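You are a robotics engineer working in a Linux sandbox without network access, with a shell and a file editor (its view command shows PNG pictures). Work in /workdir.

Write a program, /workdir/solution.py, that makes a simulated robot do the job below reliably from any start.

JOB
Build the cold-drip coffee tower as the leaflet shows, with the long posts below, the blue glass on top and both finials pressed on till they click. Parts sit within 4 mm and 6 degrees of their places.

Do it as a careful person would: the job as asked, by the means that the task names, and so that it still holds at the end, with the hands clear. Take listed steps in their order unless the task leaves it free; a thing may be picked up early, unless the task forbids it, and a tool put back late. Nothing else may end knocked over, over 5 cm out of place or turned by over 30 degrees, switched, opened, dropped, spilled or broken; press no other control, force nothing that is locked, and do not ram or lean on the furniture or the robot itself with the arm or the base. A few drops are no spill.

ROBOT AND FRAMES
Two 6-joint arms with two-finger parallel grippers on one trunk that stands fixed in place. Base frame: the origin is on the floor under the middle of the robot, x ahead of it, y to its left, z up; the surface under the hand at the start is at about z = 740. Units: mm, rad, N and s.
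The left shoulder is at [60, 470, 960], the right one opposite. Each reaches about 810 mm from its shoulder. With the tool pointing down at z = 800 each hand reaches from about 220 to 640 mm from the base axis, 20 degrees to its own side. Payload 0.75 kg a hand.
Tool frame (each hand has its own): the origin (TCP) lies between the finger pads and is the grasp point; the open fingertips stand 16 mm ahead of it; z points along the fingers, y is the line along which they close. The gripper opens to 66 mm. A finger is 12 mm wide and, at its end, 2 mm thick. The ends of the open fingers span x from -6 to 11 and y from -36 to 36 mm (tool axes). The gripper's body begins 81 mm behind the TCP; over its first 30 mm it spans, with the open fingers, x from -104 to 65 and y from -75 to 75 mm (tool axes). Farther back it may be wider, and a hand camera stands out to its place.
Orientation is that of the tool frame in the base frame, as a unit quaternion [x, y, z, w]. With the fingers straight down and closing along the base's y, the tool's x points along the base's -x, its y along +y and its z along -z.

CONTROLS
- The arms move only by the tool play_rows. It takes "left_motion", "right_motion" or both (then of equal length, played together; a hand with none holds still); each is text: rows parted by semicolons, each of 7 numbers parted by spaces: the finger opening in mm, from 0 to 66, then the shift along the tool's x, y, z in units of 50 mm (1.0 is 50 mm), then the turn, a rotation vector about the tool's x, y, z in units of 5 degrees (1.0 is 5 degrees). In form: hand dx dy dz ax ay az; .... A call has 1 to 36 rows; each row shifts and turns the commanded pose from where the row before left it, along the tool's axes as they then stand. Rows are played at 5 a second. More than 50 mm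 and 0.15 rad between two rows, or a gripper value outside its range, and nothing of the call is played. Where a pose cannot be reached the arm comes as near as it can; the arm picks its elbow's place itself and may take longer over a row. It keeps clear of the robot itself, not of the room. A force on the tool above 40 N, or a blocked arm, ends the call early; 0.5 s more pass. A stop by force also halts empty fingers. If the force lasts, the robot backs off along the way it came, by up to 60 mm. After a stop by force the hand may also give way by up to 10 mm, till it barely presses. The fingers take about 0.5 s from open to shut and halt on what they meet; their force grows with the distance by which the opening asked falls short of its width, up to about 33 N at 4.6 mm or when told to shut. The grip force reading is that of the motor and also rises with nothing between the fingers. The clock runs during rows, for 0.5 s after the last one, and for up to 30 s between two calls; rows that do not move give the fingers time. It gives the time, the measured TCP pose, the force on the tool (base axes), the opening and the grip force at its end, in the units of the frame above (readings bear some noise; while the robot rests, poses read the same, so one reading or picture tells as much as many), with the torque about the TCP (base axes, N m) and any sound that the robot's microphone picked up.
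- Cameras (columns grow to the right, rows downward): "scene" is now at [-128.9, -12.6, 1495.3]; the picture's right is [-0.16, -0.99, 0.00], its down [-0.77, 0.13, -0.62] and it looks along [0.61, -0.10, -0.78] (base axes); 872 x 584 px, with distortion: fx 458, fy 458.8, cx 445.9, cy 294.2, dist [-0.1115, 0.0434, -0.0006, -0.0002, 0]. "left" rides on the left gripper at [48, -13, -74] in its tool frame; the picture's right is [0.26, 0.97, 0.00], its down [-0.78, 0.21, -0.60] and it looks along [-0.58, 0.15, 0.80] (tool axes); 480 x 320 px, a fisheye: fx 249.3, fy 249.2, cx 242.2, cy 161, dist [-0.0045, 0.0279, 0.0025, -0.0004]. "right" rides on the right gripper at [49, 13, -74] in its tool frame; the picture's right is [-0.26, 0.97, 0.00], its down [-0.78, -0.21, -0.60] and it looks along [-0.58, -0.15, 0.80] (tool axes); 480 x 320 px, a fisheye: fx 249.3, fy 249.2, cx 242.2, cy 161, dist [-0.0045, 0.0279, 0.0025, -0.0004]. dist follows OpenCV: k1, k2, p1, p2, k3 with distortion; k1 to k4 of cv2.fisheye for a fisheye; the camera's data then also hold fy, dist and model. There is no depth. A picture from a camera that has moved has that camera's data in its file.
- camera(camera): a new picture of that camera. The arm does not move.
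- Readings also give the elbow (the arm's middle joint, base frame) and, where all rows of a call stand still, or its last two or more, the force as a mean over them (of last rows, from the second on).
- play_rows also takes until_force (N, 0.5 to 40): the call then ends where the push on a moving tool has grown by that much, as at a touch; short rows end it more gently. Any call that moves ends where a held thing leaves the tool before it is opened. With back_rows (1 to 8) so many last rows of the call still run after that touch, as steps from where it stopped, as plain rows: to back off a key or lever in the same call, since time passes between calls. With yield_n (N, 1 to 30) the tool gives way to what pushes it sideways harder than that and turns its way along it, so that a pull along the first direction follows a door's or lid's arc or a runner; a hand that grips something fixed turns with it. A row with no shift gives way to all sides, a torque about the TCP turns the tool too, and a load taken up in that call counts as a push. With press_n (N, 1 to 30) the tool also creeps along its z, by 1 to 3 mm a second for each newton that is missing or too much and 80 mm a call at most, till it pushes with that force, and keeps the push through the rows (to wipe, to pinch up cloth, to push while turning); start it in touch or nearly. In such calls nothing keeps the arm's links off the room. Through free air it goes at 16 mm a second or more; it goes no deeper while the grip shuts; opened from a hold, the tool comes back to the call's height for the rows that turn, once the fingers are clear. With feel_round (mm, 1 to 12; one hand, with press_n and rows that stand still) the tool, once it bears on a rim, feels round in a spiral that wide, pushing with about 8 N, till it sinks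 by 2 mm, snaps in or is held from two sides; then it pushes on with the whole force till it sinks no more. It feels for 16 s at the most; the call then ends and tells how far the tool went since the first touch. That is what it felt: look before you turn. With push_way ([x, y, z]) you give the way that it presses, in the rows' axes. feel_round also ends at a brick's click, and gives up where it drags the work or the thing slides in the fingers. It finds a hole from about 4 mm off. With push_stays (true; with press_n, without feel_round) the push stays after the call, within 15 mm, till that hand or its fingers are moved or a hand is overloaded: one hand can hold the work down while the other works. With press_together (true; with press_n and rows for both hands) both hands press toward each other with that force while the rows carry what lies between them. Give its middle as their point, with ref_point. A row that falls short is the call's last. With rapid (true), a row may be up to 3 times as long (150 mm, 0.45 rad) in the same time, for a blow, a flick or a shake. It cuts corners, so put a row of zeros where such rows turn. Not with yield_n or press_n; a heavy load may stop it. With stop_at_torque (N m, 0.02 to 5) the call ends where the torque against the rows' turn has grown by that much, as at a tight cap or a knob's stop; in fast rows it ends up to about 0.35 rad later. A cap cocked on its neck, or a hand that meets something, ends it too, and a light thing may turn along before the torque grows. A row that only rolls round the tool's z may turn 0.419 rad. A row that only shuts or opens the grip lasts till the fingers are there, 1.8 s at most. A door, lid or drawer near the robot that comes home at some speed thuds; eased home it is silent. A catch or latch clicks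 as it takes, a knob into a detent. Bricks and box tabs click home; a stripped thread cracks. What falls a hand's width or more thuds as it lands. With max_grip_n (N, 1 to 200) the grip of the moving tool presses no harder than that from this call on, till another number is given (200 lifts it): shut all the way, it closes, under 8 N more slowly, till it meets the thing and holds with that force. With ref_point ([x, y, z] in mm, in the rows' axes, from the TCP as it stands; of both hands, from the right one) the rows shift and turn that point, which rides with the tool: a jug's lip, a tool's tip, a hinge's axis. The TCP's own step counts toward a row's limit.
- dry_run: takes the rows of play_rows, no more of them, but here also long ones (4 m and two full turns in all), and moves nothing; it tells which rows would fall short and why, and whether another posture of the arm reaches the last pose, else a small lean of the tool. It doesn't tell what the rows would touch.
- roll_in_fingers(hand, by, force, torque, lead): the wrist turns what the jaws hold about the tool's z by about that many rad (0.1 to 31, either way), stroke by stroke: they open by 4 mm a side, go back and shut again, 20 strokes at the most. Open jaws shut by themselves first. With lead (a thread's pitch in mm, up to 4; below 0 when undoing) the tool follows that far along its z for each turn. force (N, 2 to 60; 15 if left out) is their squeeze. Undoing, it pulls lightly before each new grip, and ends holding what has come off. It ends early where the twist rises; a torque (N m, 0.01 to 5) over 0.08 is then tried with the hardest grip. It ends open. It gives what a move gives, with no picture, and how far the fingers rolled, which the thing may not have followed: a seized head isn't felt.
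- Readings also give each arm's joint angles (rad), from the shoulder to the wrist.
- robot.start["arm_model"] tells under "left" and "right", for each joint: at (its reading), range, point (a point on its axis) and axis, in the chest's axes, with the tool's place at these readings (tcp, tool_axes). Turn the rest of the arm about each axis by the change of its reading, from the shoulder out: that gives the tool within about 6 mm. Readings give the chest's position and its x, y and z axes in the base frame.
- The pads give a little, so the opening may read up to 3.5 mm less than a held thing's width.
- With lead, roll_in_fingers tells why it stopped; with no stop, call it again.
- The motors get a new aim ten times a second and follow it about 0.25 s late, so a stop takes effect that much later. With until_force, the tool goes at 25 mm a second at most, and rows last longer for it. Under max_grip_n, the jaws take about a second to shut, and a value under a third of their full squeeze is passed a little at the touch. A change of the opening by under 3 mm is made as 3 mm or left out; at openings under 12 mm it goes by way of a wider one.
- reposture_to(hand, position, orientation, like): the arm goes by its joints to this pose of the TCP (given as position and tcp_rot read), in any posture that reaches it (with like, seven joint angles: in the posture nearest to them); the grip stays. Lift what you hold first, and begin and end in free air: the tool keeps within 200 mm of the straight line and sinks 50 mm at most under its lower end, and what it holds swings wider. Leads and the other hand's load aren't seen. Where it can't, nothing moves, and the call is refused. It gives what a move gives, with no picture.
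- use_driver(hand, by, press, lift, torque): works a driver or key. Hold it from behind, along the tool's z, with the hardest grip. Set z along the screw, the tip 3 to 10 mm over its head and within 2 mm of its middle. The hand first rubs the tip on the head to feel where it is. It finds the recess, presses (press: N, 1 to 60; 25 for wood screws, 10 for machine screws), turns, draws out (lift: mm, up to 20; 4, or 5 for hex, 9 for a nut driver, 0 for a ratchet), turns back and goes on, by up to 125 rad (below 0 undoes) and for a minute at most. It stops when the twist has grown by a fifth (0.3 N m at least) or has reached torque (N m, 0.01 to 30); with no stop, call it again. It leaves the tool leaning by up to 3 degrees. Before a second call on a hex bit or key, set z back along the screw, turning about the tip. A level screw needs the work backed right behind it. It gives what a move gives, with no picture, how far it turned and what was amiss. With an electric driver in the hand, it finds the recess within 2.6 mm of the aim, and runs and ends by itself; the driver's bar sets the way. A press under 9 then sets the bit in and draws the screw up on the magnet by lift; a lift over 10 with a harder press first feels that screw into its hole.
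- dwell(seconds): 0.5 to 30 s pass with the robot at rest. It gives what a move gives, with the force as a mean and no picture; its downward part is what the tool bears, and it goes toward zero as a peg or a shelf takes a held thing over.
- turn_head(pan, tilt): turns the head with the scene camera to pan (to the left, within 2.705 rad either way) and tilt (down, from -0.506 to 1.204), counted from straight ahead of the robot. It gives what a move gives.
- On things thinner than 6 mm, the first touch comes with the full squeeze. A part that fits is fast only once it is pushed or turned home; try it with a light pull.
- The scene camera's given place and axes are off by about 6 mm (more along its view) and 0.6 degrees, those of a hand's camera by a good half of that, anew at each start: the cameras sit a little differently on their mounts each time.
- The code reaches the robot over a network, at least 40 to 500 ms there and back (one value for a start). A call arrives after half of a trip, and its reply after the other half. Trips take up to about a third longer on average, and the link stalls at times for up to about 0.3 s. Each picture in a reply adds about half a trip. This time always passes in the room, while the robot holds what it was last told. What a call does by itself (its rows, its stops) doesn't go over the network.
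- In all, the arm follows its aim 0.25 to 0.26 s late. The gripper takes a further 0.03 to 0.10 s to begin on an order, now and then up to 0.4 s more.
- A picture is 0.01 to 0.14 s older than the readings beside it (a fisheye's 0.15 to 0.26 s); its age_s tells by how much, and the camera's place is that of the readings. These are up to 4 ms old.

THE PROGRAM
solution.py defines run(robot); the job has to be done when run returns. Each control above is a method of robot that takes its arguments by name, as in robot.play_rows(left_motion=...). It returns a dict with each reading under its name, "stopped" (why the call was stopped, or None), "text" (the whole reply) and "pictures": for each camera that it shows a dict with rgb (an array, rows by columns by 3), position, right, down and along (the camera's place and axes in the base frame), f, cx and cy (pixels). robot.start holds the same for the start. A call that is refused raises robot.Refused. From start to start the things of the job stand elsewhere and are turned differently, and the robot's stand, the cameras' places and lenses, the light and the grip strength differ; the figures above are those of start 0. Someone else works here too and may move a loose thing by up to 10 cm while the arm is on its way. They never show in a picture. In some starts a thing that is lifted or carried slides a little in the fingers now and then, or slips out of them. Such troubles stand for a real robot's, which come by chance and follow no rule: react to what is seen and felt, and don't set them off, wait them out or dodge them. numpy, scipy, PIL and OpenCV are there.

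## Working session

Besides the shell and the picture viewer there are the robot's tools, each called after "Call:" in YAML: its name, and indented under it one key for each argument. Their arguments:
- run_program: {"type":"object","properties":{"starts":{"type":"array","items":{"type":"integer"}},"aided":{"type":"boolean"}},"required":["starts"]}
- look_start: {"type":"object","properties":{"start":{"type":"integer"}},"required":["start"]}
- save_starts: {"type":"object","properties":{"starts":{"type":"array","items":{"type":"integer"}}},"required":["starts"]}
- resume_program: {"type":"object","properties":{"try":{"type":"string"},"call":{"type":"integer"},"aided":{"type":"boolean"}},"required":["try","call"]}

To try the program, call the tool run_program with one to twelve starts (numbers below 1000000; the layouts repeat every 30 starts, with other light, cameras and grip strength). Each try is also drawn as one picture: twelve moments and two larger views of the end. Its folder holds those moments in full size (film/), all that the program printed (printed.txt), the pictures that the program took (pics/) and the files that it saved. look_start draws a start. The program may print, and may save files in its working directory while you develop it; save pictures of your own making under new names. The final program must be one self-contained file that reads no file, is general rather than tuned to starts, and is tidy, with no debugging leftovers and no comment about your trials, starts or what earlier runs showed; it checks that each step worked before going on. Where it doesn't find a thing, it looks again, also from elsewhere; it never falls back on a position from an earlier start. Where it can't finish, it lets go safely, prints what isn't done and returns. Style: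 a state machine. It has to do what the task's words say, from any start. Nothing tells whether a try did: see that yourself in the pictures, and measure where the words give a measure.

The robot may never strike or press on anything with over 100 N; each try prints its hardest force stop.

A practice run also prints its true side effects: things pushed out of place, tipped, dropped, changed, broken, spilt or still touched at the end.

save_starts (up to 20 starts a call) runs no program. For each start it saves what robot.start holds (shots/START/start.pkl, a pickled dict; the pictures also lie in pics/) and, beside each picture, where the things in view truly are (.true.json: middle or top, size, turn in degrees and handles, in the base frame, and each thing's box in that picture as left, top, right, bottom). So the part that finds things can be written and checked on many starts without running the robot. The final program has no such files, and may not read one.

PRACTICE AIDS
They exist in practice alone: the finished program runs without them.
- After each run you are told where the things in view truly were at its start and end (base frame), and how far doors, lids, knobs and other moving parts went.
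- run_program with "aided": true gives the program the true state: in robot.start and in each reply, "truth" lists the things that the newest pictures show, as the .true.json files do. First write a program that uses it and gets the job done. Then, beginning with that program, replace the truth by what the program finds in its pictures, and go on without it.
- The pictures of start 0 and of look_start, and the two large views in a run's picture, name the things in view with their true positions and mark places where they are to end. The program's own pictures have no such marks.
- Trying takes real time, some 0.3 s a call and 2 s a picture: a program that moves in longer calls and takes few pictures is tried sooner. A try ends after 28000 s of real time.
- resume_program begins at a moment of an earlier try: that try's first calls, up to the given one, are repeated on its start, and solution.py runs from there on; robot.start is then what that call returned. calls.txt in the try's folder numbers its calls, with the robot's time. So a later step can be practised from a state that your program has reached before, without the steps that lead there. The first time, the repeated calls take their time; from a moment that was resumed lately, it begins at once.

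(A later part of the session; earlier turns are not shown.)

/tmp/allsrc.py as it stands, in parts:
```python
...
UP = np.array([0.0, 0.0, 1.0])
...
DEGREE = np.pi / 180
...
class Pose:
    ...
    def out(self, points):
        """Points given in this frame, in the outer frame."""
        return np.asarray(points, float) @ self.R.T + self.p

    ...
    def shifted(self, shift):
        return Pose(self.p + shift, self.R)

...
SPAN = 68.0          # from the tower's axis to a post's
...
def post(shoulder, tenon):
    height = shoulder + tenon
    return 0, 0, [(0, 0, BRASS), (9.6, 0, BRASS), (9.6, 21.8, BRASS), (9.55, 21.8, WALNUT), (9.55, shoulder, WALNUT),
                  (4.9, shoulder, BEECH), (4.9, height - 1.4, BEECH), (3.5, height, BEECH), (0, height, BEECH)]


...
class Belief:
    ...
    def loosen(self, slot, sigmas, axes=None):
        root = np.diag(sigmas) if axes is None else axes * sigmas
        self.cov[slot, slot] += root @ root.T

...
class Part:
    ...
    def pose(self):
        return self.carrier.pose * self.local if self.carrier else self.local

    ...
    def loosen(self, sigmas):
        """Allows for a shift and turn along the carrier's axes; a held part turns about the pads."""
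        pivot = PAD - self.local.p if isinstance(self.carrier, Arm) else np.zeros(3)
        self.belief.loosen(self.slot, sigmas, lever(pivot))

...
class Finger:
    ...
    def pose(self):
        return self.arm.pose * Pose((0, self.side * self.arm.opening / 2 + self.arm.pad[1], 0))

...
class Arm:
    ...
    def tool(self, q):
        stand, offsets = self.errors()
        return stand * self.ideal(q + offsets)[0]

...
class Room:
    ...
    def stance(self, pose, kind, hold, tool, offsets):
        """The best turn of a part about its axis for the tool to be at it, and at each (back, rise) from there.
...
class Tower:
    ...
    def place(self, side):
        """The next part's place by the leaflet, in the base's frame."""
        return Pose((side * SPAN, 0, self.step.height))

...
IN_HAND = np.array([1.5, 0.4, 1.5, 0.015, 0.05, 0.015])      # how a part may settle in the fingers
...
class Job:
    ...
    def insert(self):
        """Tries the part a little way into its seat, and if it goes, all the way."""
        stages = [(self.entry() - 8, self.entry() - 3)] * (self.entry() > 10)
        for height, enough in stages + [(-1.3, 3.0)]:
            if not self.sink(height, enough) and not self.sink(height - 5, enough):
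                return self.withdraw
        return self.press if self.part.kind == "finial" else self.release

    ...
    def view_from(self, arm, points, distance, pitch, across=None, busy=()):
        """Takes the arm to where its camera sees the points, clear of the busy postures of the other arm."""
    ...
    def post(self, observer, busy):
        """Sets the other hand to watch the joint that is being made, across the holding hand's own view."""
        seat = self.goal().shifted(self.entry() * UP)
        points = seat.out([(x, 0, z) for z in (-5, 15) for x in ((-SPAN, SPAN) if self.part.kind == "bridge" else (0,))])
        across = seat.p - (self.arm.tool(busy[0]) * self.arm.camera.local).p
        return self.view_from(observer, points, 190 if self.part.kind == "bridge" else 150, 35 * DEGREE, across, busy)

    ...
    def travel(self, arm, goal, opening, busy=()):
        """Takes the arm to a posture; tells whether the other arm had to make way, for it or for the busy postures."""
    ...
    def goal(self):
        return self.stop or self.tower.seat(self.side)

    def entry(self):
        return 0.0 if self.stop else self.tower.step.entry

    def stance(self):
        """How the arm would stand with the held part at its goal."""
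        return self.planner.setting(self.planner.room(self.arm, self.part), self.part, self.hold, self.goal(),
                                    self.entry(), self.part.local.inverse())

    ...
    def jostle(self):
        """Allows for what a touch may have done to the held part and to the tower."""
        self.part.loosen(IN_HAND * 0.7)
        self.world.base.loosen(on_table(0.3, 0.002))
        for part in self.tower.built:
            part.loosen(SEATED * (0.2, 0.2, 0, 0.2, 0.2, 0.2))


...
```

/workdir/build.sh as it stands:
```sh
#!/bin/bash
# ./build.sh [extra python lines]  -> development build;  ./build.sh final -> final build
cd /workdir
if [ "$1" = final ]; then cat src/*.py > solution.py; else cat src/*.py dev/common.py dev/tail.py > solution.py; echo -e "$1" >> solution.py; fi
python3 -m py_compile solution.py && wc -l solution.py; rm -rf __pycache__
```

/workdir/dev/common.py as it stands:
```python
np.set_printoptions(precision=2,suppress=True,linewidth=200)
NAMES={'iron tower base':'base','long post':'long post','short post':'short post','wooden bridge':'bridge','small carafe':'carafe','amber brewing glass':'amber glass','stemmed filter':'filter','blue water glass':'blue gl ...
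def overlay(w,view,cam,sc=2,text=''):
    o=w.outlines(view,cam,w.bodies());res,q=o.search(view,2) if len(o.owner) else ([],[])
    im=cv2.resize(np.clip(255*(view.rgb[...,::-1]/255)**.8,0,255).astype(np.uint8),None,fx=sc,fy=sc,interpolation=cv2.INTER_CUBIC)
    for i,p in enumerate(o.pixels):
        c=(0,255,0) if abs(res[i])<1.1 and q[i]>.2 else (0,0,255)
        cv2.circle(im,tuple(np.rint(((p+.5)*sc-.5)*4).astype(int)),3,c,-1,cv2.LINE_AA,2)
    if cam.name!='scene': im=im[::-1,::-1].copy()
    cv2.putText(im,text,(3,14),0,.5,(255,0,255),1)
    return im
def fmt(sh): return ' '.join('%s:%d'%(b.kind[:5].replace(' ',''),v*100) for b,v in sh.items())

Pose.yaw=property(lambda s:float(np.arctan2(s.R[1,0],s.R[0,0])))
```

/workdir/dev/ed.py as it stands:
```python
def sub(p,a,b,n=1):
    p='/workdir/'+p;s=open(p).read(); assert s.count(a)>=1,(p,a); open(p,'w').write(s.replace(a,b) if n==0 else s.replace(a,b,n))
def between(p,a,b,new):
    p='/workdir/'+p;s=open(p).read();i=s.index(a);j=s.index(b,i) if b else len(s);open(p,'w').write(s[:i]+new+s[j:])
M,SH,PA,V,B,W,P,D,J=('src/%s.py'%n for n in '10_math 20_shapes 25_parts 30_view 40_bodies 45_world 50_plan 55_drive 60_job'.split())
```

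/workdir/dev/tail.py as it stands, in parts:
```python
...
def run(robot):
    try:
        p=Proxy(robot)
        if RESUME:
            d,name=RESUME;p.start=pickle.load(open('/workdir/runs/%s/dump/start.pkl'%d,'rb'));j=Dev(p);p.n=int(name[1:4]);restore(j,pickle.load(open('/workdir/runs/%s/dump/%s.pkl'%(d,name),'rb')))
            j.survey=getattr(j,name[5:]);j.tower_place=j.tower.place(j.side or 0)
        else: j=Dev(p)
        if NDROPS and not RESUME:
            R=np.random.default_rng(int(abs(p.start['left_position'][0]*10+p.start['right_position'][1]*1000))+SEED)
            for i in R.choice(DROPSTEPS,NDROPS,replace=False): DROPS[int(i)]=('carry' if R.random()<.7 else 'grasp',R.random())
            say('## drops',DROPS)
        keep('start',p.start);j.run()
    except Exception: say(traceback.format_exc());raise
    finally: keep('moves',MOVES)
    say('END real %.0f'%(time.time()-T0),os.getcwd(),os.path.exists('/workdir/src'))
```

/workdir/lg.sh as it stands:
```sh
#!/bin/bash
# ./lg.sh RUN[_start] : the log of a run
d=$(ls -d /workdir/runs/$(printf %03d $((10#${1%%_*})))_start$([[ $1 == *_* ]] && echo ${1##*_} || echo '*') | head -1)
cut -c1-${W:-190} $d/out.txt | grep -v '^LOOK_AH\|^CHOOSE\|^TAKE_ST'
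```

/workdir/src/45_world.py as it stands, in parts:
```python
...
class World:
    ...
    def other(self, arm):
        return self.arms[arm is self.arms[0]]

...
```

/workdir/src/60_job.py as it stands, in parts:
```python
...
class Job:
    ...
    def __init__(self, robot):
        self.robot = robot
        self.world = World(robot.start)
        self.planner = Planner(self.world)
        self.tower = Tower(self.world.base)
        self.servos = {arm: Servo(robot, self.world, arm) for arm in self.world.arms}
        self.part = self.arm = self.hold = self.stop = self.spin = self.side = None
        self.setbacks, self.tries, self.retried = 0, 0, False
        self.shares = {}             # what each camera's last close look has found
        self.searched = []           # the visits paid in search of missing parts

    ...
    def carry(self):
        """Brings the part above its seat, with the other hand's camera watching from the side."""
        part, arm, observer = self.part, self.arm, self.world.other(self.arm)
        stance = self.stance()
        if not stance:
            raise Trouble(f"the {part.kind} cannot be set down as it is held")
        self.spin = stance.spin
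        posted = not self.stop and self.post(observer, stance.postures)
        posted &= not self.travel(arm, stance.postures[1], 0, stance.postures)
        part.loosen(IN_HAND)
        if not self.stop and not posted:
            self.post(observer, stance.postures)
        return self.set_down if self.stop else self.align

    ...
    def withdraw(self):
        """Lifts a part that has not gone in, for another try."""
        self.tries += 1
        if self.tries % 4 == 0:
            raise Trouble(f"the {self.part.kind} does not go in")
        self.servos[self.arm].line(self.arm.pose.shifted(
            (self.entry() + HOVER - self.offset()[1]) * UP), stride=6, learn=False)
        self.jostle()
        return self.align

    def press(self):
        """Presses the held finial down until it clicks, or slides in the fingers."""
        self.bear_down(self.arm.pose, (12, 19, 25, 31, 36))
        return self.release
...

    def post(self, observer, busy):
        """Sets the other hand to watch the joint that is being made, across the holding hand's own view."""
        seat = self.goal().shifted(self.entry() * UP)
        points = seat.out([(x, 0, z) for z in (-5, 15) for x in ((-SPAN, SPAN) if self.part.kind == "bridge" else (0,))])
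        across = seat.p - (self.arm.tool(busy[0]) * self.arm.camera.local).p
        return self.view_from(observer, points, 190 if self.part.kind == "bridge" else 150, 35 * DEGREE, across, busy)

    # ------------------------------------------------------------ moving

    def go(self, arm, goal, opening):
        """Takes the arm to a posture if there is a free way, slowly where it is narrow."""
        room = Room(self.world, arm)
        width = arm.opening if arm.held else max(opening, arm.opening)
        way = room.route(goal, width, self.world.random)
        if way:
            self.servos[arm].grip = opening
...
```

View /workdir/pics/a.png

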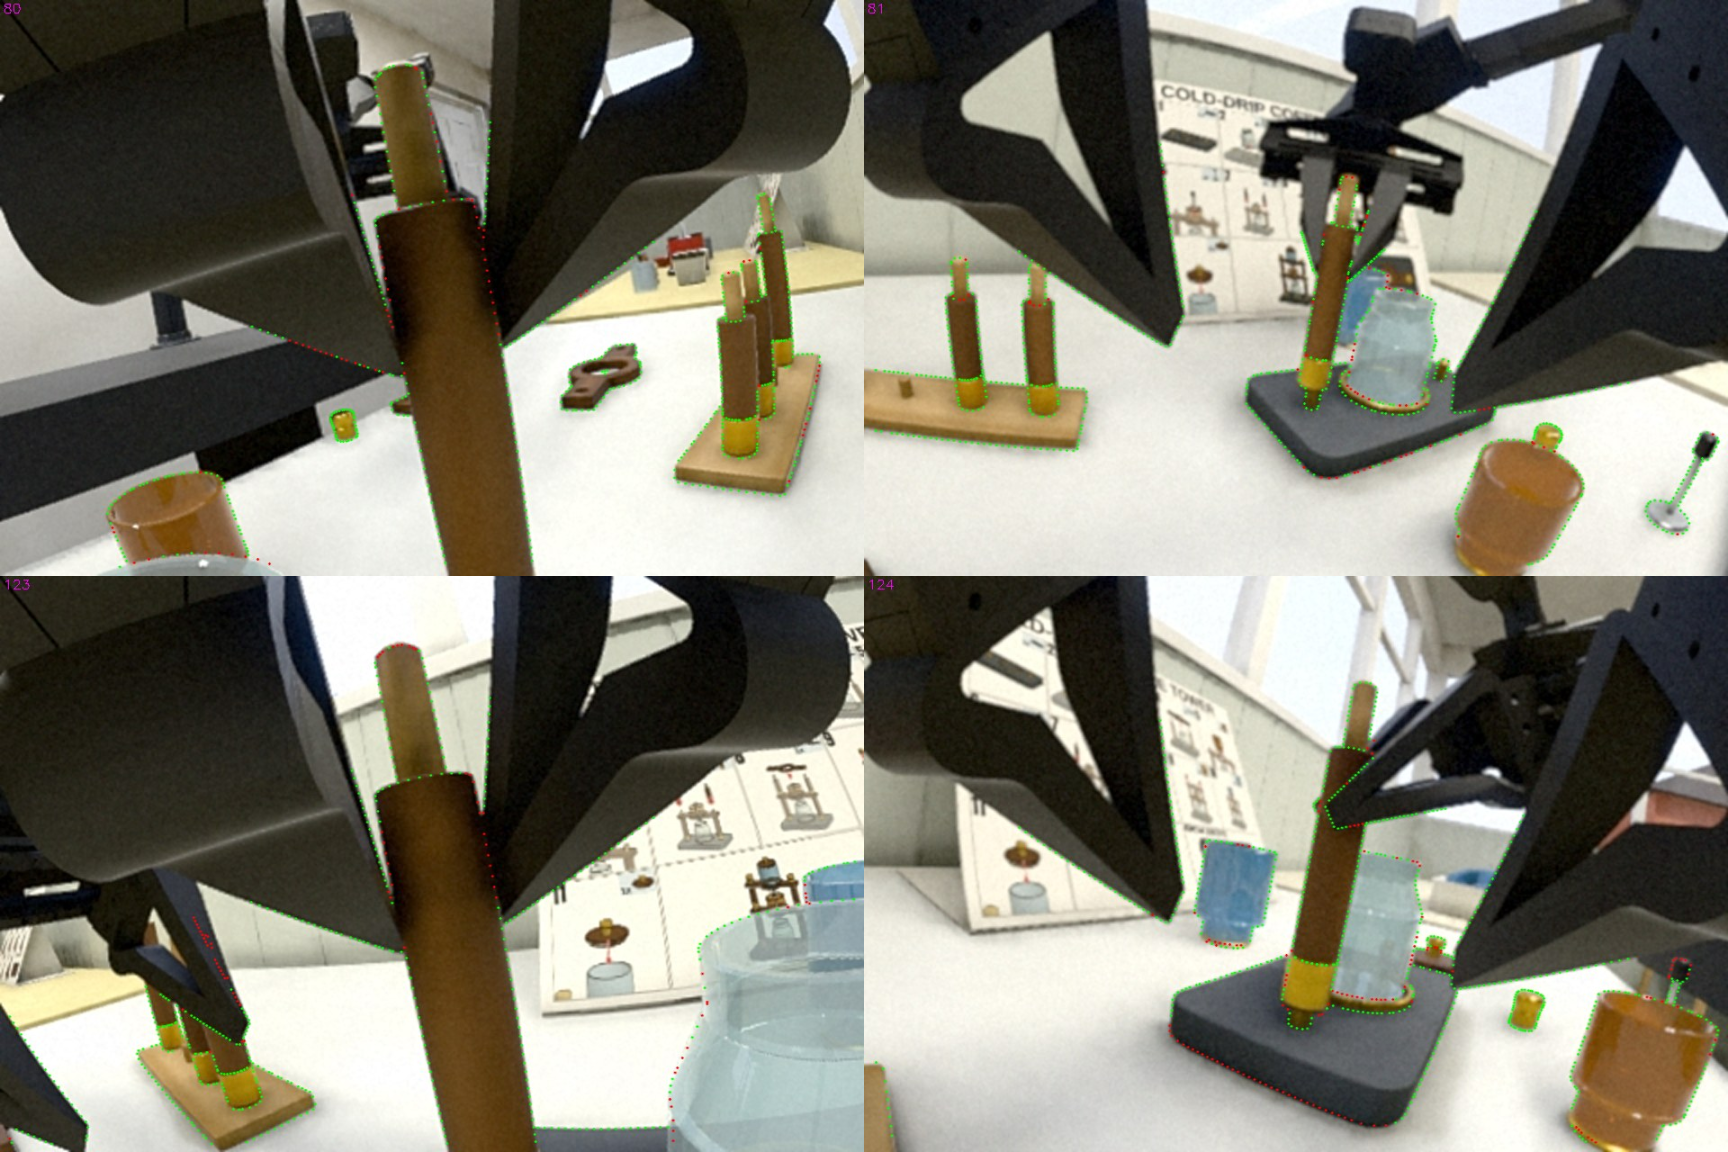

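```bash
cd /workdir && cat src/50_plan.py
```

```text
# ---------------------------------------------------------------- planning

RELAY = 5.0          # what an extra stop on the table counts for, in units of strain
APPROACH = 55.0      # how far from a part the hand first stops to look
HOVER = 22.0         # how far above the first possible touch a carried part first stops
SIGHT = unit(np.array([-0.40, -0.08, 0.91]))      # where the right hand's camera sees past the open fingers


Stance = namedtuple("Stance", "cost spin postures")
Outlook = namedtuple("Outlook", "gone added")             # parts that will have left, and points that will be taken
Plan = namedtuple("Plan", "cost part arm hold stop")      # stop: a resting place on the way, or None


class Style:
    """How a kind of part is handled.

    height and width tell where the pads take it, opening how wide they come, play how far to the side
    it may be off as it enters its seat, and lift how far it has to rise to be free of a peg or a seat.
    """

    def __init__(self, height, width, opening, play, pitch=20, slant=0, mass=0.03, lift=42):
        self.height, self.width, self.opening, self.play, self.lift = height, width, opening, play, lift
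        self.pitch, self.slant, self.mass = pitch * DEGREE, slant * DEGREE, mass


STYLES = {
    "carafe": Style(38, 60, WIDE, 2.2, pitch=30, slant=50, mass=0.12),
    "long post": Style(84, 19, 36, 1.9, pitch=30),
    "short post": Style(54, 19, 36, 1.9, pitch=30),
    "bridge": Style(12.5, 28, 44, 1.8, pitch=15),
    "amber glass": Style(46, 55, WIDE, 2.2, pitch=30, slant=50, mass=0.12),
    "blue glass": Style(60, 58, WIDE, 2.2, pitch=30, slant=50, mass=0.12),
    "filter": Style(62, 13, 32, 2.5, lift=70),
    "finial": Style(18, 21, 40, 1.6),
    "lid": Style(26, 17, 36, 1.9),
}


class Hold:
    """A way to hold a part: the tool's pose in the part's frame, and how much it is to be avoided."""

    def __init__(self, style, point, yaw, pitch, width=None, cost=0.0, shy=0.0):
        axes = heading(yaw, pitch)
        self.tool = Pose(np.asarray(point) - axes @ (PAD + shy * UP), axes)
        self.width = width or style.width
        self.opening = min(WIDE, style.opening - style.width + self.width)
        self.cost = cost + ((pitch - style.pitch) / 0.55) ** 2
        self.back = -axes.T @ heading(yaw, max(pitch, style.slant))[:, 2]

    def beside(self, tool, back=0.0, rise=0.0):
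        """The tool's pose drawn back along its way of approach, and raised."""
        return tool.shifted(back * tool.R @ self.back + rise * UP)


def holds_of(kind):
    style = STYLES[kind]
    if kind != "bridge":
        return [Hold(style, (0, 0, style.height), 0, pitch) for pitch in np.r_[0:50:10, 45:86:5] * DEGREE]
    holds = []
    for pitch in np.arange(0, 46, 15) * DEGREE:
        for flip in (0, np.pi):
            holds.append(Hold(style, (50, 0, style.height), flip, pitch))
            for angle in np.array([50, 90, 130]) * DEGREE:
                point = 29.7 * np.cos(angle), 29.7 * np.sin(angle), style.height
                holds.append(Hold(style, point, angle + flip + np.pi / 2, pitch, 11.8, 1.5 + 3 * pitch))
    return holds


def fallen_holds_of(kind):
    """Holds for a part that lies on its side or on its head; a thin one is taken with the very tips of the fingers."""
    style = STYLES[kind]
    height, width = (9.7, 59) if kind == "lid" else (style.height, style.width)
    return [Hold(style, (0, 0, height if pitch < 100 else min(height, SHAPES[kind].middle[2])), 0, pitch * DEGREE,
                 width, shy=max(0, 12.5 - width / 2)) for pitch in np.r_[40:100:5, 100:150:10]]


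HOLDS = {kind: holds_of(kind) for kind in STYLES}
FALLEN_HOLDS = {kind: fallen_holds_of(kind) for kind in STYLES if kind in BALANCE}


def spins_of(kind):
    """The turns about its own axis that leave a part looking the same."""
    return [Pose(R=about_z(a)) for a in np.arange(0, 360, 180 if kind == "bridge" else 6) * DEGREE]


def lift_of(part):
    """How far a part is raised straight up when it is taken."""
    return 25.0 if part.carrier is None else STYLES[part.kind].lift


def strain(q):
    """How awkward a posture is: wrist rolled far or nearly straight, elbow nearly straight or folded, shoulder low."""
    excess = np.maximum(0, [(1.0 - q[2]) / 0.3, (q[2] - 2.7) / 0.15, (q[1] - 1.1) / 0.07,
                            (0.45 - abs(q[4])) / 0.2, (0.25 - abs(q[4])) / 0.05])
    return (q[3] / 1.1) ** 2 + (q[5] / 1.7) ** 2 + 0.5 * (q[4] < 0) + excess @ excess


def unhandiness(pose, arm):
    """What it counts for that a part is left leaning, and with its top pointing away from the arm."""
    return 20 * pose.lean - 6 * pose.R[:2, 2] @ unit((arm.shoulder - pose.p)[:2])


def span(a, b):
    """Roughly how many millimetres the hand travels between two postures."""
    return np.linalg.norm((np.asarray(b) - a) * (600, 600, 450, 200, 220, 100), axis=-1)


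def from_deck(points):
    return np.linalg.norm(np.maximum(points[:, [0, 2]] - (DECK_FRONT, DECK_TOP), 0), axis=1)


def grow_way(start, goal, free, random):
    """Grows a tree of free steps from either end until they meet; gives the way without its detours, or None."""
    trees = [[(start, None)], [(goal, None)]]
    for attempt in range(700):
        target = start + random.random() * (goal - start) + random.normal(size=6) * (0.3, 0.35, 0.35, 0.3, 0.3, 0.3)
        target, tips = np.clip(target - (0, 0.25, 0, 0, 0, 0), *LIMITS), []
        for tree, steps in zip(trees[::1 - 2 * (attempt % 2)], (2, 99)):
            node = tree[span(target, [q for q, _ in tree]).argmin()]
            for _ in range(steps):
                far = span(node[0], target)
                q = node[0] + (target - node[0]) * min(1, 45 / max(far, 1))
                if far < 1 or not free(node[0], q):
                    break
                node = q, node
                tree.append(node)
            tips.append(node)
            target = node[0]
        if span(tips[0][0], tips[1][0]) < 1:
            halves = [[], []]
            for half, node in zip(halves, tips[::1 - 2 * (attempt % 2)]):
                while node:
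                    half.append(node[0])
                    node = node[1]
            rest, way = halves[0][::-1][1:] + halves[1][1:], [start]
            while rest:
                index = next((i for i in range(len(rest) - 1, 0, -1) if free(way[-1], rest[i])), 0)
                way, rest = way + [rest[index]], rest[index + 1:]
            return way
    return None


class Room:
    """The free space around one arm as things stand."""

    def __init__(self, world, arm, touched=None, other=None, outlook=None):
        """touched: a part that the fingers may touch; other: balls of the other arm, if not where it is now."""
        self.arm = arm
        outlook = outlook or Outlook([], np.zeros((0, 3)))
        skins = {part: part.pose.out(part.shape.skin) for part in world.parts
                 if part.known and part is not arm.held and part not in outlook.gone}
        fixed = [world.backdrop, outlook.added]
        self.things = cKDTree(np.vstack(fixed + list(skins.values())))
        self.untouched = cKDTree(np.vstack(fixed + [skin for part, skin in skins.items() if part is not touched]))
        partner = world.other(arm)
        self.other = partner.balls(partner.q, partner.opening) if other is None else other
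        self.floor = world.floor
        self.load = np.zeros((0, 3))
        if arm.held:
            skin = arm.held.shape.skin
            self.load = arm.held.local.out(skin[::1 + len(skin) // 60])

    def clearance(self, q, opening, loaded=False):
        """By how much the nearest piece of the arm, and of its load if asked, is farther from harm than it must be."""
        balls = self.arm.balls(q, opening)
        links, hand = len(LINK_RADII), len(LINK_RADII) + len(HAND_BALLS)
        if loaded and len(self.load):
            balls = np.vstack([balls, np.c_[self.arm.tool(q).out(self.load), np.full(len(self.load), 3)]])
        centres, radii = balls[:, :3], balls[:, 3]
        x, y, z = centres.T
        gaps = np.r_[self.things.query(centres[:hand], distance_upper_bound=130)[0] - 8,
                     self.untouched.query(centres[hand:], distance_upper_bound=100)[0] - 2]
        ground = np.where(y > 570, TABLE + 180, np.where(y < -670, TABLE + 100, self.floor))
        gaps[3:] = np.minimum(gaps, z - ground - 6 * (np.arange(len(z)) < hand))[3:]
        gaps = np.minimum(gaps, from_deck(centres) - 10)
        column = np.hypot(np.hypot(x - 60, np.abs(y) - 470), np.maximum(z - 950, 0)) - 85
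        gaps[links:] = np.minimum(gaps, column)[links:]
        for others, first in ((self.other, 0), (balls[:3], links)):
            apart = np.linalg.norm(centres[first:, None] - others[:, :3], axis=2) - others[:, 3]
            gaps[first:] = np.minimum(gaps[first:], apart.min(1, initial=999) - 15)
        return float((gaps - radii).min())

    def allowed(self, q, opening):
        """Whether the robot's own guard, which goes by the readings, lets the hand come this near the deck."""
        stand, offsets = self.arm.errors()
        balls = self.arm.balls(q - offsets, opening)[len(LINK_RADII):]
        return (from_deck(stand.into(balls[:, :3])) - balls[:, 3]).min() > 8

    def raised(self, q, rise):
        """The posture with the hand higher, and drawn in as far as the reach demands."""
        pose = self.arm.tool(q)
        inward = unit((self.arm.shoulder - pose.p) * (1, 1, 0))
        for draw in (0, 0.3, 0.6, 1):
            result = self.arm.joints(pose.shifted(rise * (UP + draw * inward)), q)
            if result is not None and result[2] > min(q[2], 0.7):
                return result
        return q

    def route(self, goal, opening, random):
        """Postures by which to reach the goal, or None; near either end the margin may be as small as it is there."""
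        start = self.arm.q
        ends = [(q, self.clearance(q, opening, True)) for q in (start, goal)]

        def free(a, b):
            for t in sorted(np.linspace(0, 1, 2 + int(span(a, b) / (8 + margin)))[1:], key=lambda t: abs(t - 0.6)):
                q = a + t * (b - a)
                if self.clearance(q, opening, True) < min(margin, *(gap - 2 + 0.15 * span(q, end) for end, gap in ends)):
                    return False
            return True

        for margin in (20, 12, 6):
            for first, last in sorted(product((0, 50, 110, 190), repeat=2), key=sum):
                way = [start, self.raised(start, first), self.raised(goal, last), goal]
                if all(free(a, b) for a, b in zip(way, way[1:])):
                    return way[1:]
            way = grow_way(start, goal, free, random)
            if way:
                return way[1:]
        return None

    def stance(self, pose, kind, hold, tool, offsets):
        """The best turn of a part about its axis for the tool to be at it, and at each (back, rise) from there.

        tool is the tool's pose in the part's frame. Returns a Stance, or None.
        """
        options = []
        for spin in spins_of(kind):
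            askew = abs((pose * spin * tool).R[2, 1])
            if askew < 0.7 and (q := self.arm.joints(pose * spin * tool)) is not None:
                options.append((strain(q) + 12 * askew ** 2, 12 * askew ** 2, spin, q))
        best = None
        for cost, extra, spin, q in sorted(options, key=lambda option: option[0]):
            if best and cost > best.cost:
                break
            postures = [q] + [self.arm.joints(hold.beside(pose * spin * tool, *offset), q) for offset in offsets]
            if any(p is None or p[4] * q[4] < 0 or abs(p[4]) < 0.08 for p in postures):
                continue
            gaps = [self.clearance(p, hold.opening) for p in postures]
            cost = extra + max(map(strain, postures)) + (max(0, 20 - min(gaps[1:])) / 14) ** 2 + 4 * max(0, -min(gaps))
            if min(gaps) > -4 and (not best or cost < best.cost) and self.allowed(q, hold.opening):
                best = Stance(cost, spin, postures)
        return best


class Planner:
    """Chooses arms, holds, resting places and viewpoints."""

    def __init__(self, world):
        self.world = world
        self.failures = Counter()        # by part, arm and hold; what fails again and again is avoided

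    def room(self, arm, part, outlook=None):
        """The room of an arm that handles a part, supposing that the other arm makes way."""
        return Room(self.world, arm, part, np.zeros((0, 4)), outlook)

    def taking(self, room, part, hold):
        return room.stance(part.pose, part.kind, hold, hold.tool, ((APPROACH, 0), (25, 0), (0, lift_of(part))))

    def setting(self, room, part, hold, place, entry, tool=None):
        return room.stance(place, part.kind, hold, tool or hold.tool, ((0, entry + HOVER), (25, 0), (APPROACH, 0)))

    def costs(self, part, holds, stance_of, outlook):
        """For each arm and hold that has a stance its cost, the cheapest first."""
        rooms = [self.room(arm, part, outlook) for arm in self.world.arms]
        found = [((room.arm, hold), stance.cost + hold.cost / 2 + max(0, self.failures[part, room.arm, hold] - 1))
                 for room in rooms for hold in holds[part.kind] if (stance := stance_of(room, hold))]
        return dict(sorted(found, key=lambda entry: entry[1]))

    def takings(self, part, outlook=None):
        holds = FALLEN_HOLDS if part.kind in BALANCE and part.pose.lean > TOPPLED else HOLDS
        return self.costs(part, holds, lambda room, hold: self.taking(room, part, hold), outlook)

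    def settings(self, part, seat, entry, outlook=None):
        return self.costs(part, HOLDS, lambda room, hold: self.setting(room, part, hold, seat, entry), outlook)

    def transfer(self, part, takings, settings):
        """The cheapest way to bring a part to a seat, or None.

        Where no hold suits both ends, the part is first set down on the table, to be taken anew.
        """
        plans = [Plan(takings[key] + settings[key], part, *key, None) for key in takings if key in settings]
        if min((plan.cost for plan in plans), default=99) > RELAY + min(settings.values(), default=0):
            plans.append(self.shunt(part, takings, settings) or self.turn_over(part, takings))
        return min(filter(None, plans), key=lambda plan: plan.cost, default=None)

    def shunt(self, part, takings, settings, outlook=None, shun=None):
        """The best way to set a part down where it can then be taken for its seat, or None."""
        if not takings or not settings:
            return None
        plans = []
        rooms = [{arm: self.room(arm, part, when) for arm in self.world.arms} for when in (None, outlook)]
        for spot in self.resting_places(part, [next(iter(table))[0] for table in (takings, settings)], shun=shun):
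            ends = []
            for table, room in zip((takings, settings), rooms):
                options = ((table[arm, hold] + hold.cost / 2 + found.cost, arm, hold) for arm, hold in table
                           if (found := self.setting(room[arm], part, hold, spot, 0)))
                ends.append(min(islice(options, 3), key=lambda end: end[0], default=None))
            if all(ends):
                plans.append(Plan(RELAY + 0.5 * ends[0][0] + ends[1][0], part, *ends[0][1:], spot))
        return min(plans, key=lambda plan: plan.cost, default=None)

    def turn_over(self, part, takings):
        """The best way to lay a fallen part down anew, more upright or with its top towards the arm, or None."""
        plans = []
        for arm in self.world.arms * (part.pose.lean > TOPPLED):
            room, holds = self.room(arm, part), [hold for taker, hold in takings if taker is arm]
            for spot, hold in product(self.lying_places(part, arm) if holds else [], holds):
                if stance := self.setting(room, part, hold, spot, 0):
                    cost = takings[arm, hold] + stance.cost + unhandiness(spot, arm)
                    plans.append(Plan(2 * RELAY + cost, part, arm, hold, spot))
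        return min(plans, key=lambda plan: plan.cost, default=None)

    def way_down(self, part, arm, hold):
        """The best resting place for a part as it is held, or None."""
        room = self.room(arm, part)
        options = [(stance.cost + unhandiness(spot, arm), spot)
                   for spot in self.resting_places(part, [arm]) + self.lying_places(part, arm)
                   if (stance := self.setting(room, part, hold, spot, 0, part.local.inverse()))]
        return min(options, key=lambda option: option[0], default=(0, None))[1]

    def unblock(self, part, loose):
        """The best way to move aside a neighbour that keeps the hands from a part, or None."""
        plans, now = [], min(self.takings(part).values(), default=99)
        for other in loose:
            if other is not part and other.kind in STYLES and length((other.pose.p - part.pose.p)[:2]) < 200:
                later = min(self.takings(part, Outlook([other], np.zeros((0, 3)))).values(), default=99)
                takings = self.takings(other) if later < now - 2 * RELAY else {}
                plan = self.shunt(other, takings, takings, shun=part)
                if plan:
                    plans.append(plan._replace(cost=plan.cost + later))
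        return min(plans, key=lambda plan: plan.cost, default=None)

    def lying_places(self, part, arm):
        """Free places for a part on its side; the lid is let go aslant, and drops onto its plug."""
        leans = [lean for lean in leans_of(part.kind) if lean < 3] + [TOPPLED + 0.02] * (part.kind == "lid")
        return self.resting_places(part, [arm], [rest for lean in leans for rest in tilted(part.kind, lean, 12)])

    def resting_places(self, part, arms, rests=None, shun=None):
        """A few free places on the table that suit the arms, well away from a part that is to be shunned."""
        world, spots = self.world, self.world.bare_table
        others = cKDTree(np.vstack([world.backdrop] + [other.pose.out(other.shape.skin) for other in world.parts
                                                       if other.known and other is not part])[:, :2])
        table, places = cKDTree(spots), []
        rests = standing(part.kind)[::6] if rests is None else rests
        for rest in rests:
            points = spots[:, None] + rest.out(part.shape.skin[:: 1 + len(part.shape.skin) // 40]) * (1, 1, 0)
            gaps = others.query(points[..., :2])[0].min(1)
            costs = (np.maximum(0, 85 - gaps) / 25) ** 2 + 99 * ((gaps < 28) | (table.query(points)[0].max(1) > 25))
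            if shun:
                costs += 99 * (np.linalg.norm(spots - shun.pose.p, axis=1) < 200)
            costs += 2 * np.mean([((np.linalg.norm((spots - arm.shoulder)[:, :2], axis=1) - 500) / 120) ** 2
                                  for arm in arms], 0)
            for _ in range(5 if len(rests) == 1 else 2):
                best = costs.argmin()
                if costs[best] < 99:
                    places.append(rest.shifted(spots[best] - TABLE * UP))
                costs[np.linalg.norm(spots - spots[best], axis=1) < 60] = 99
        return places

    def viewpoints(self, room, points, distance, pitch, across=None, margin=20):
        """Costs and postures for the arm's camera to see the points, the best first; across is another line of sight."""
        arm, middle, options = room.arm, np.mean(points, 0), []
        for swing in np.arange(-75, 76, 15) * DEGREE:
            for lean in np.arange(-20, 61, 10) * DEGREE:
                axes = heading(arm.bearing(middle) + swing, lean)
                sight = axes @ (SIGHT * (1, arm.side, 1))
                for far in distance * np.array([1, 1.25, 1.55, 2, 2.6]):
                    q = arm.joints(Pose(middle - far * sight - axes @ arm.camera.mount.p, axes))
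                    if q is not None and abs(q[3]) < 1.45:
                        cost = 0.4 * strain(q) + ((lean - pitch) / 0.35) ** 2 + 3 * (far / distance - 1)
                        if across is not None:
                            cost += 4 * (unit(sight[:2]) @ unit(across[:2])) ** 2
                        options.append((cost, q, middle - far * sight))
        found = []
        things = [(part.shape, part.pose) for part in self.world.parts
                  if part.known and not part.doubted and part.carrier not in self.world.arms]
        for cost, q, eye in sorted(options, key=lambda option: option[0]):
            if len(found) >= 5 and cost > min(c for c, _ in found) or len(found) > 40:
                break
            if room.clearance(q, WIDE) > margin:
                far = np.linalg.norm(points - eye, axis=1)
                hidden = screened(eye, points, room.other) | (cast_all(things, eye, unit(points - eye))[0] < far - 25)
                found.append((cost + 10 * hidden.mean(), q))
        return sorted(found, key=lambda option: option[0])
```

```bash
cd /workdir && export OMP_NUM_THREADS=1 && cp -r src /tmp/src_049 && python3 - <<'E'
import sys;sys.path.insert(0,'dev')
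from ed import *
sub(J,'''        self.part = self.arm = self.hold = self.stop = self.spin = self.side = None
''','''        self.part = self.arm = self.hold = self.stop = self.spin = self.side = None
        self.busy = []               # the postures that the holding arm takes at the part's goal
''')
between(J,'''        self.spin = stance.spin
''','''        return self.set_down if self.stop''','''        self.spin, self.busy = stance.spin, stance.postures
        eye = (arm.tool(self.busy[0]) * arm.camera.local).p
        posted = not self.stop and self.post(observer, eye)
        posted &= not self.travel(arm, self.busy[1], 0, self.busy)
        part.loosen(IN_HAND)
        if not self.stop and not posted:
            self.post(observer, eye)
''')
sub(J,'''        """Lifts a part that has not gone in, for another try."""
''','''        """Lifts a part that has not gone in, for another try; after two the other hand watches from elsewhere."""
''')
sub(J,'''        self.jostle()
        return self.align
''','''        self.jostle()
        if self.tries % 2 == 0:
            observer = self.world.other(self.arm)
            self.post(observer, observer.camera.pose.p)
        return self.align
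''')
between(J,'''    def post(self, observer, busy):''','''    # ------------------------------------------------------------ moving''','''    def post(self, observer, eye):
        """Sets the other hand to watch the joint that is being made, across the line of sight from an eye."""
        seat, wide = self.goal().shifted(self.entry() * UP), self.part.kind == "bridge"
        points = seat.out([(x, 0, z) for z in (-5, 15) for x in ((-SPAN, SPAN) if wide else (0,))])
        return self.view_from(observer, points, 190 if wide else 150, 35 * DEGREE, seat.p - eye, self.busy)

''')
sub('dev/tail.py',"j.tower_place=j.tower.place(j.side or 0)\n        else","j.tower_place=j.tower.place(j.side or 0)\n            if j.arm and j.arm.held and j.stance(): j.busy=j.stance().postures\n        else")
E
ls runs/049_start73/dump | grep withdraw; ./build.sh "RESUME=('049_start73','s084_withdraw');STOP_AT=3"; sed -n 84,86p runs/049_start73/calls.txt | cut -c1-120
```

```text
s069_withdraw.pkl
s084_withdraw.pkl
s096_withdraw.pkl
s108_withdraw.pkl
2448 solution.py
84 175.0 s camera
85 177.6 s play_rows
86 177.8 s camera
```

Call:
resume_program:
  try: "049_start73"
  call: 84
  aided: true

```text
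start 73: the program ran to its end; ended at 288 s after 61 calls; force stops 0; side effects: none; picture: runs/050_start73/film.png
truly, at the start (base frame, mm): iron tower base middle [458.0, -266.0, 759.0], turned -92.0 degrees; long post middle [558.0, 113.0, 817.0], turned -106.0 degrees; short post middle [530.0, 17.0, 797.0], turned -106.0 degrees; wooden bridge middle [228.0, 123.0, 746.0], turned -94.0 degrees; long post middle [544.0, 65.0, 817.0], turned -106.0 degrees; short post middle [517.0, -31.0, 797.0], turned -106.0 degrees; wooden bridge middle [393.0, 145.0, 746.0], turned -92.0 degrees; small carafe middle [547.0, -473.0, 778.0], turned 98.0 degrees; amber brewing glass middle [312.0, -219.0, 769.0], turned -85.0 degrees; stemmed filter middle [237.0, -357.0, 774.0], turned -131.0 degrees; blue water glass middle [589.0, -344.0, 780.0], turned 48.0 degrees; wooden lid middle [430.0, -446.0, 755.0], turned -101.0 degrees; brass finial middle [348.0, -344.0, 752.0], turned 122.0 degrees; brass finial middle [207.0, -21.0, 752.0], turned 132.0 degrees; juice beaker middle [345.0, 755.0, 773.0], turned -90.0 degrees; strainer cone middle [450.0, 795.0, 774.0], turned -90.0 degrees
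truly, at the end (base frame, mm): iron tower base middle [458.0, -266.0, 759.0], turned -92.0 degrees; long post middle [455.0, -334.0, 827.0], turned -165.0 degrees; short post middle [531.0, 16.0, 797.0], turned -106.0 degrees; wooden bridge middle [228.0, 123.0, 746.0], turned -94.0 degrees; long post middle [461.0, -198.0, 827.0], turned -33.0 degrees; short post middle [517.0, -32.0, 797.0], turned -106.0 degrees; wooden bridge middle [393.0, 145.0, 746.0], turned -92.0 degrees; small carafe middle [459.0, -267.0, 798.0], turned 126.0 degrees; amber brewing glass middle [312.0, -219.0, 769.0], turned -85.0 degrees; stemmed filter middle [237.0, -357.0, 774.0], turned -131.0 degrees; blue water glass middle [589.0, -344.0, 780.0], turned 48.0 degrees; wooden lid middle [430.0, -446.0, 755.0], turned -101.0 degrees; brass finial middle [348.0, -344.0, 752.0], turned 122.0 degrees; coffee tower leaflet middle [757.0, -371.0, 873.0], turned -91.0 degrees; peg board middle [538.0, 40.0, 752.0], turned -106.0 degrees
```

```bash
cd /workdir && W=170 ./lg.sh 50_73 | sed 's/ sig \[[^]]*\]//; s/ inhand \[[^]]*\]//; s/| mean.*//; s/ dq.*//' | head -48
```

```text
WITHDRAW [1] call 84 t 0 real 214 
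   85 177s mv R to [ 459. -196.  890.] err [0.5 0.2 1. ]
   86 181s mv L to [449. -75. 861.] err [0.7 0.2 2. ]
ALIGN [1] call 86 t 181 real 223 
   87 look R long  86 off [ 3.2  2.8 41.5] (4.2) lean 0.5 | err [-2.6 -1.7 -0.5] tilt 1 
   88 look L long  93 off [ 1.3  4.7 41.7] (4.8) lean 0.7 | err [-3.7 -0.4 -0.3] tilt 1 
   89 184s mv R to [ 458. -199.  875.] err [0.3 0.  0.4]
   90 look R long  78 off [ 0.4  1.  24.7] (1.1) lean 0.0 | err [-3.4 -0.9 -0.3] tilt 0 
   91 look L long  96 off [-0.2  1.6 24.5] (1.6) lean 0.2 | err [-3.8  0.5 -0.5] tilt 0 
INSERT [1] call 91 t 184 real 236 
   92 188s mv R to [ 458. -199.  860.] err [ 0.9 -1.1  5.4]
   93 look R long  80 off [ 2.4 -1.7 14.6] (2.9) lean 0.9 | err [-3.  -0.9 -0.4] tilt 0 
   94 look L long  91 off [ 0.6  0.2 14.7] (0.7) lean 0.1 | err [-4.1  0.4 -0.3] tilt 0 
   95 192s mv R to [ 459. -200.  855.] err [ 1.4 -0.8  1.2]
   96 look R long  81 off [ 2.1 -1.9  5.5] (2.9) lean 0.8 | err [-2.4 -1.1 -0.5] tilt 1 
   97 look L long  90 off [ 0.7 -0.4  5.7] (0.8) lean 0.6 | err [-3.3 -0.  -0.3] tilt 1 
   98 195s mv R to [ 459. -199.  850.] err [ 0.6 -1.   0.4]
   99 look R long  83 off [ 2.4 -2.4 -0.8] (3.4) lean 1.4 | err [-3.1 -1.1  0.2] tilt 0 
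   100 look L long  92 off [ 0.9 -0.7 -0.8] (1.1) lean 0.6 | err [-3.9 -0.1  0.2] tilt 0 
RELEASE [1] call 100 t 195 real 263 
   102 200s mv R to [ 490. -231.  881.] err [ 0.9 -0.1  0.1]
INSPECT [1] call 102 t 200 real 268 
   103 look R long  96 | err [-4.3  0.4 -0. ] tilt 0 
   seated long post [ 0.1 -0.2 -1. ] lean 0.2
   104 look S long  97 | err [-4.2  0.4  0. ] tilt 0 
APPROACH [2] call 104 t 200 real 280 long post left pitch 30 w 19 side -1 stop [360. -90. 740.] at [553.3 114.2 749.6]
   105 214s mv L to [532. 132. 888.] err [-0.4  1.5 -0.5]
   106 look L long  98 | err [-4.7  1.1  0.1] tilt 0 
   107 216s mv L to [543. 123. 862.] err [ 0.8  0.5 -0.5]
   108 look L long  93 | err [-4.8  1.1  0.1] tilt 0 
   109 218s mv L to [553. 115. 840.] err [-0.5 -0.3 -0.7]
GRASP [2] call 109 t 218 real 299 
   111 222s mv L to [553. 114. 882.] err [ 0.7 -0.9  0.6]
   112 look L long  80 | err [-6.   1.5 -0.4] tilt 1 
CARRY [2] call 112 t 222 real 306 
   113 226s mv L to [361. -90. 852.] err [-2.  -1.3  0.2]
SET_DOWN [2] call 113 t 226 real 313 
   114 look L long  87 off [-1.3 -2.3 21.2] (2.7) lean 0.6 | err [-4.1  0.1 -1.3] tilt 0 
   115 229s mv L to [360. -88. 837.] err [-0.2 -0.1  0.4]
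   116 look L long  82 off [-0.  -0.   6.2] (0.0) lean 0.2 | err [-4.  -0.2 -1.3] tilt 1 
   117 231s mv L to [359. -88. 830.] err [0.2 0.4 0.3]
   119 235s mv L to [349. -62. 876.] err [ 0.1 -0.1  2.2]
   120 look S long  100 | err [-4.8  0.5  0.5] tilt 0 
APPROACH [2] call 120 t 235 real 337 long post right pitch 20 w 19 side -1 stop None at [360.2 -89.5 740. ]
   121 249s mv L to [ 230.  520. 1020.] err [-0.6 -0.1 -1.7]
   122 254s mv R to [ 349. -105.  882.] err [-1.   1.2  1.5]
   123 look R long  97 | err [-5.2  0.6  0.5] tilt 0 
   124 257s mv R to [355. -96. 854.] err [-0.4 -0.4 -0.6]
```

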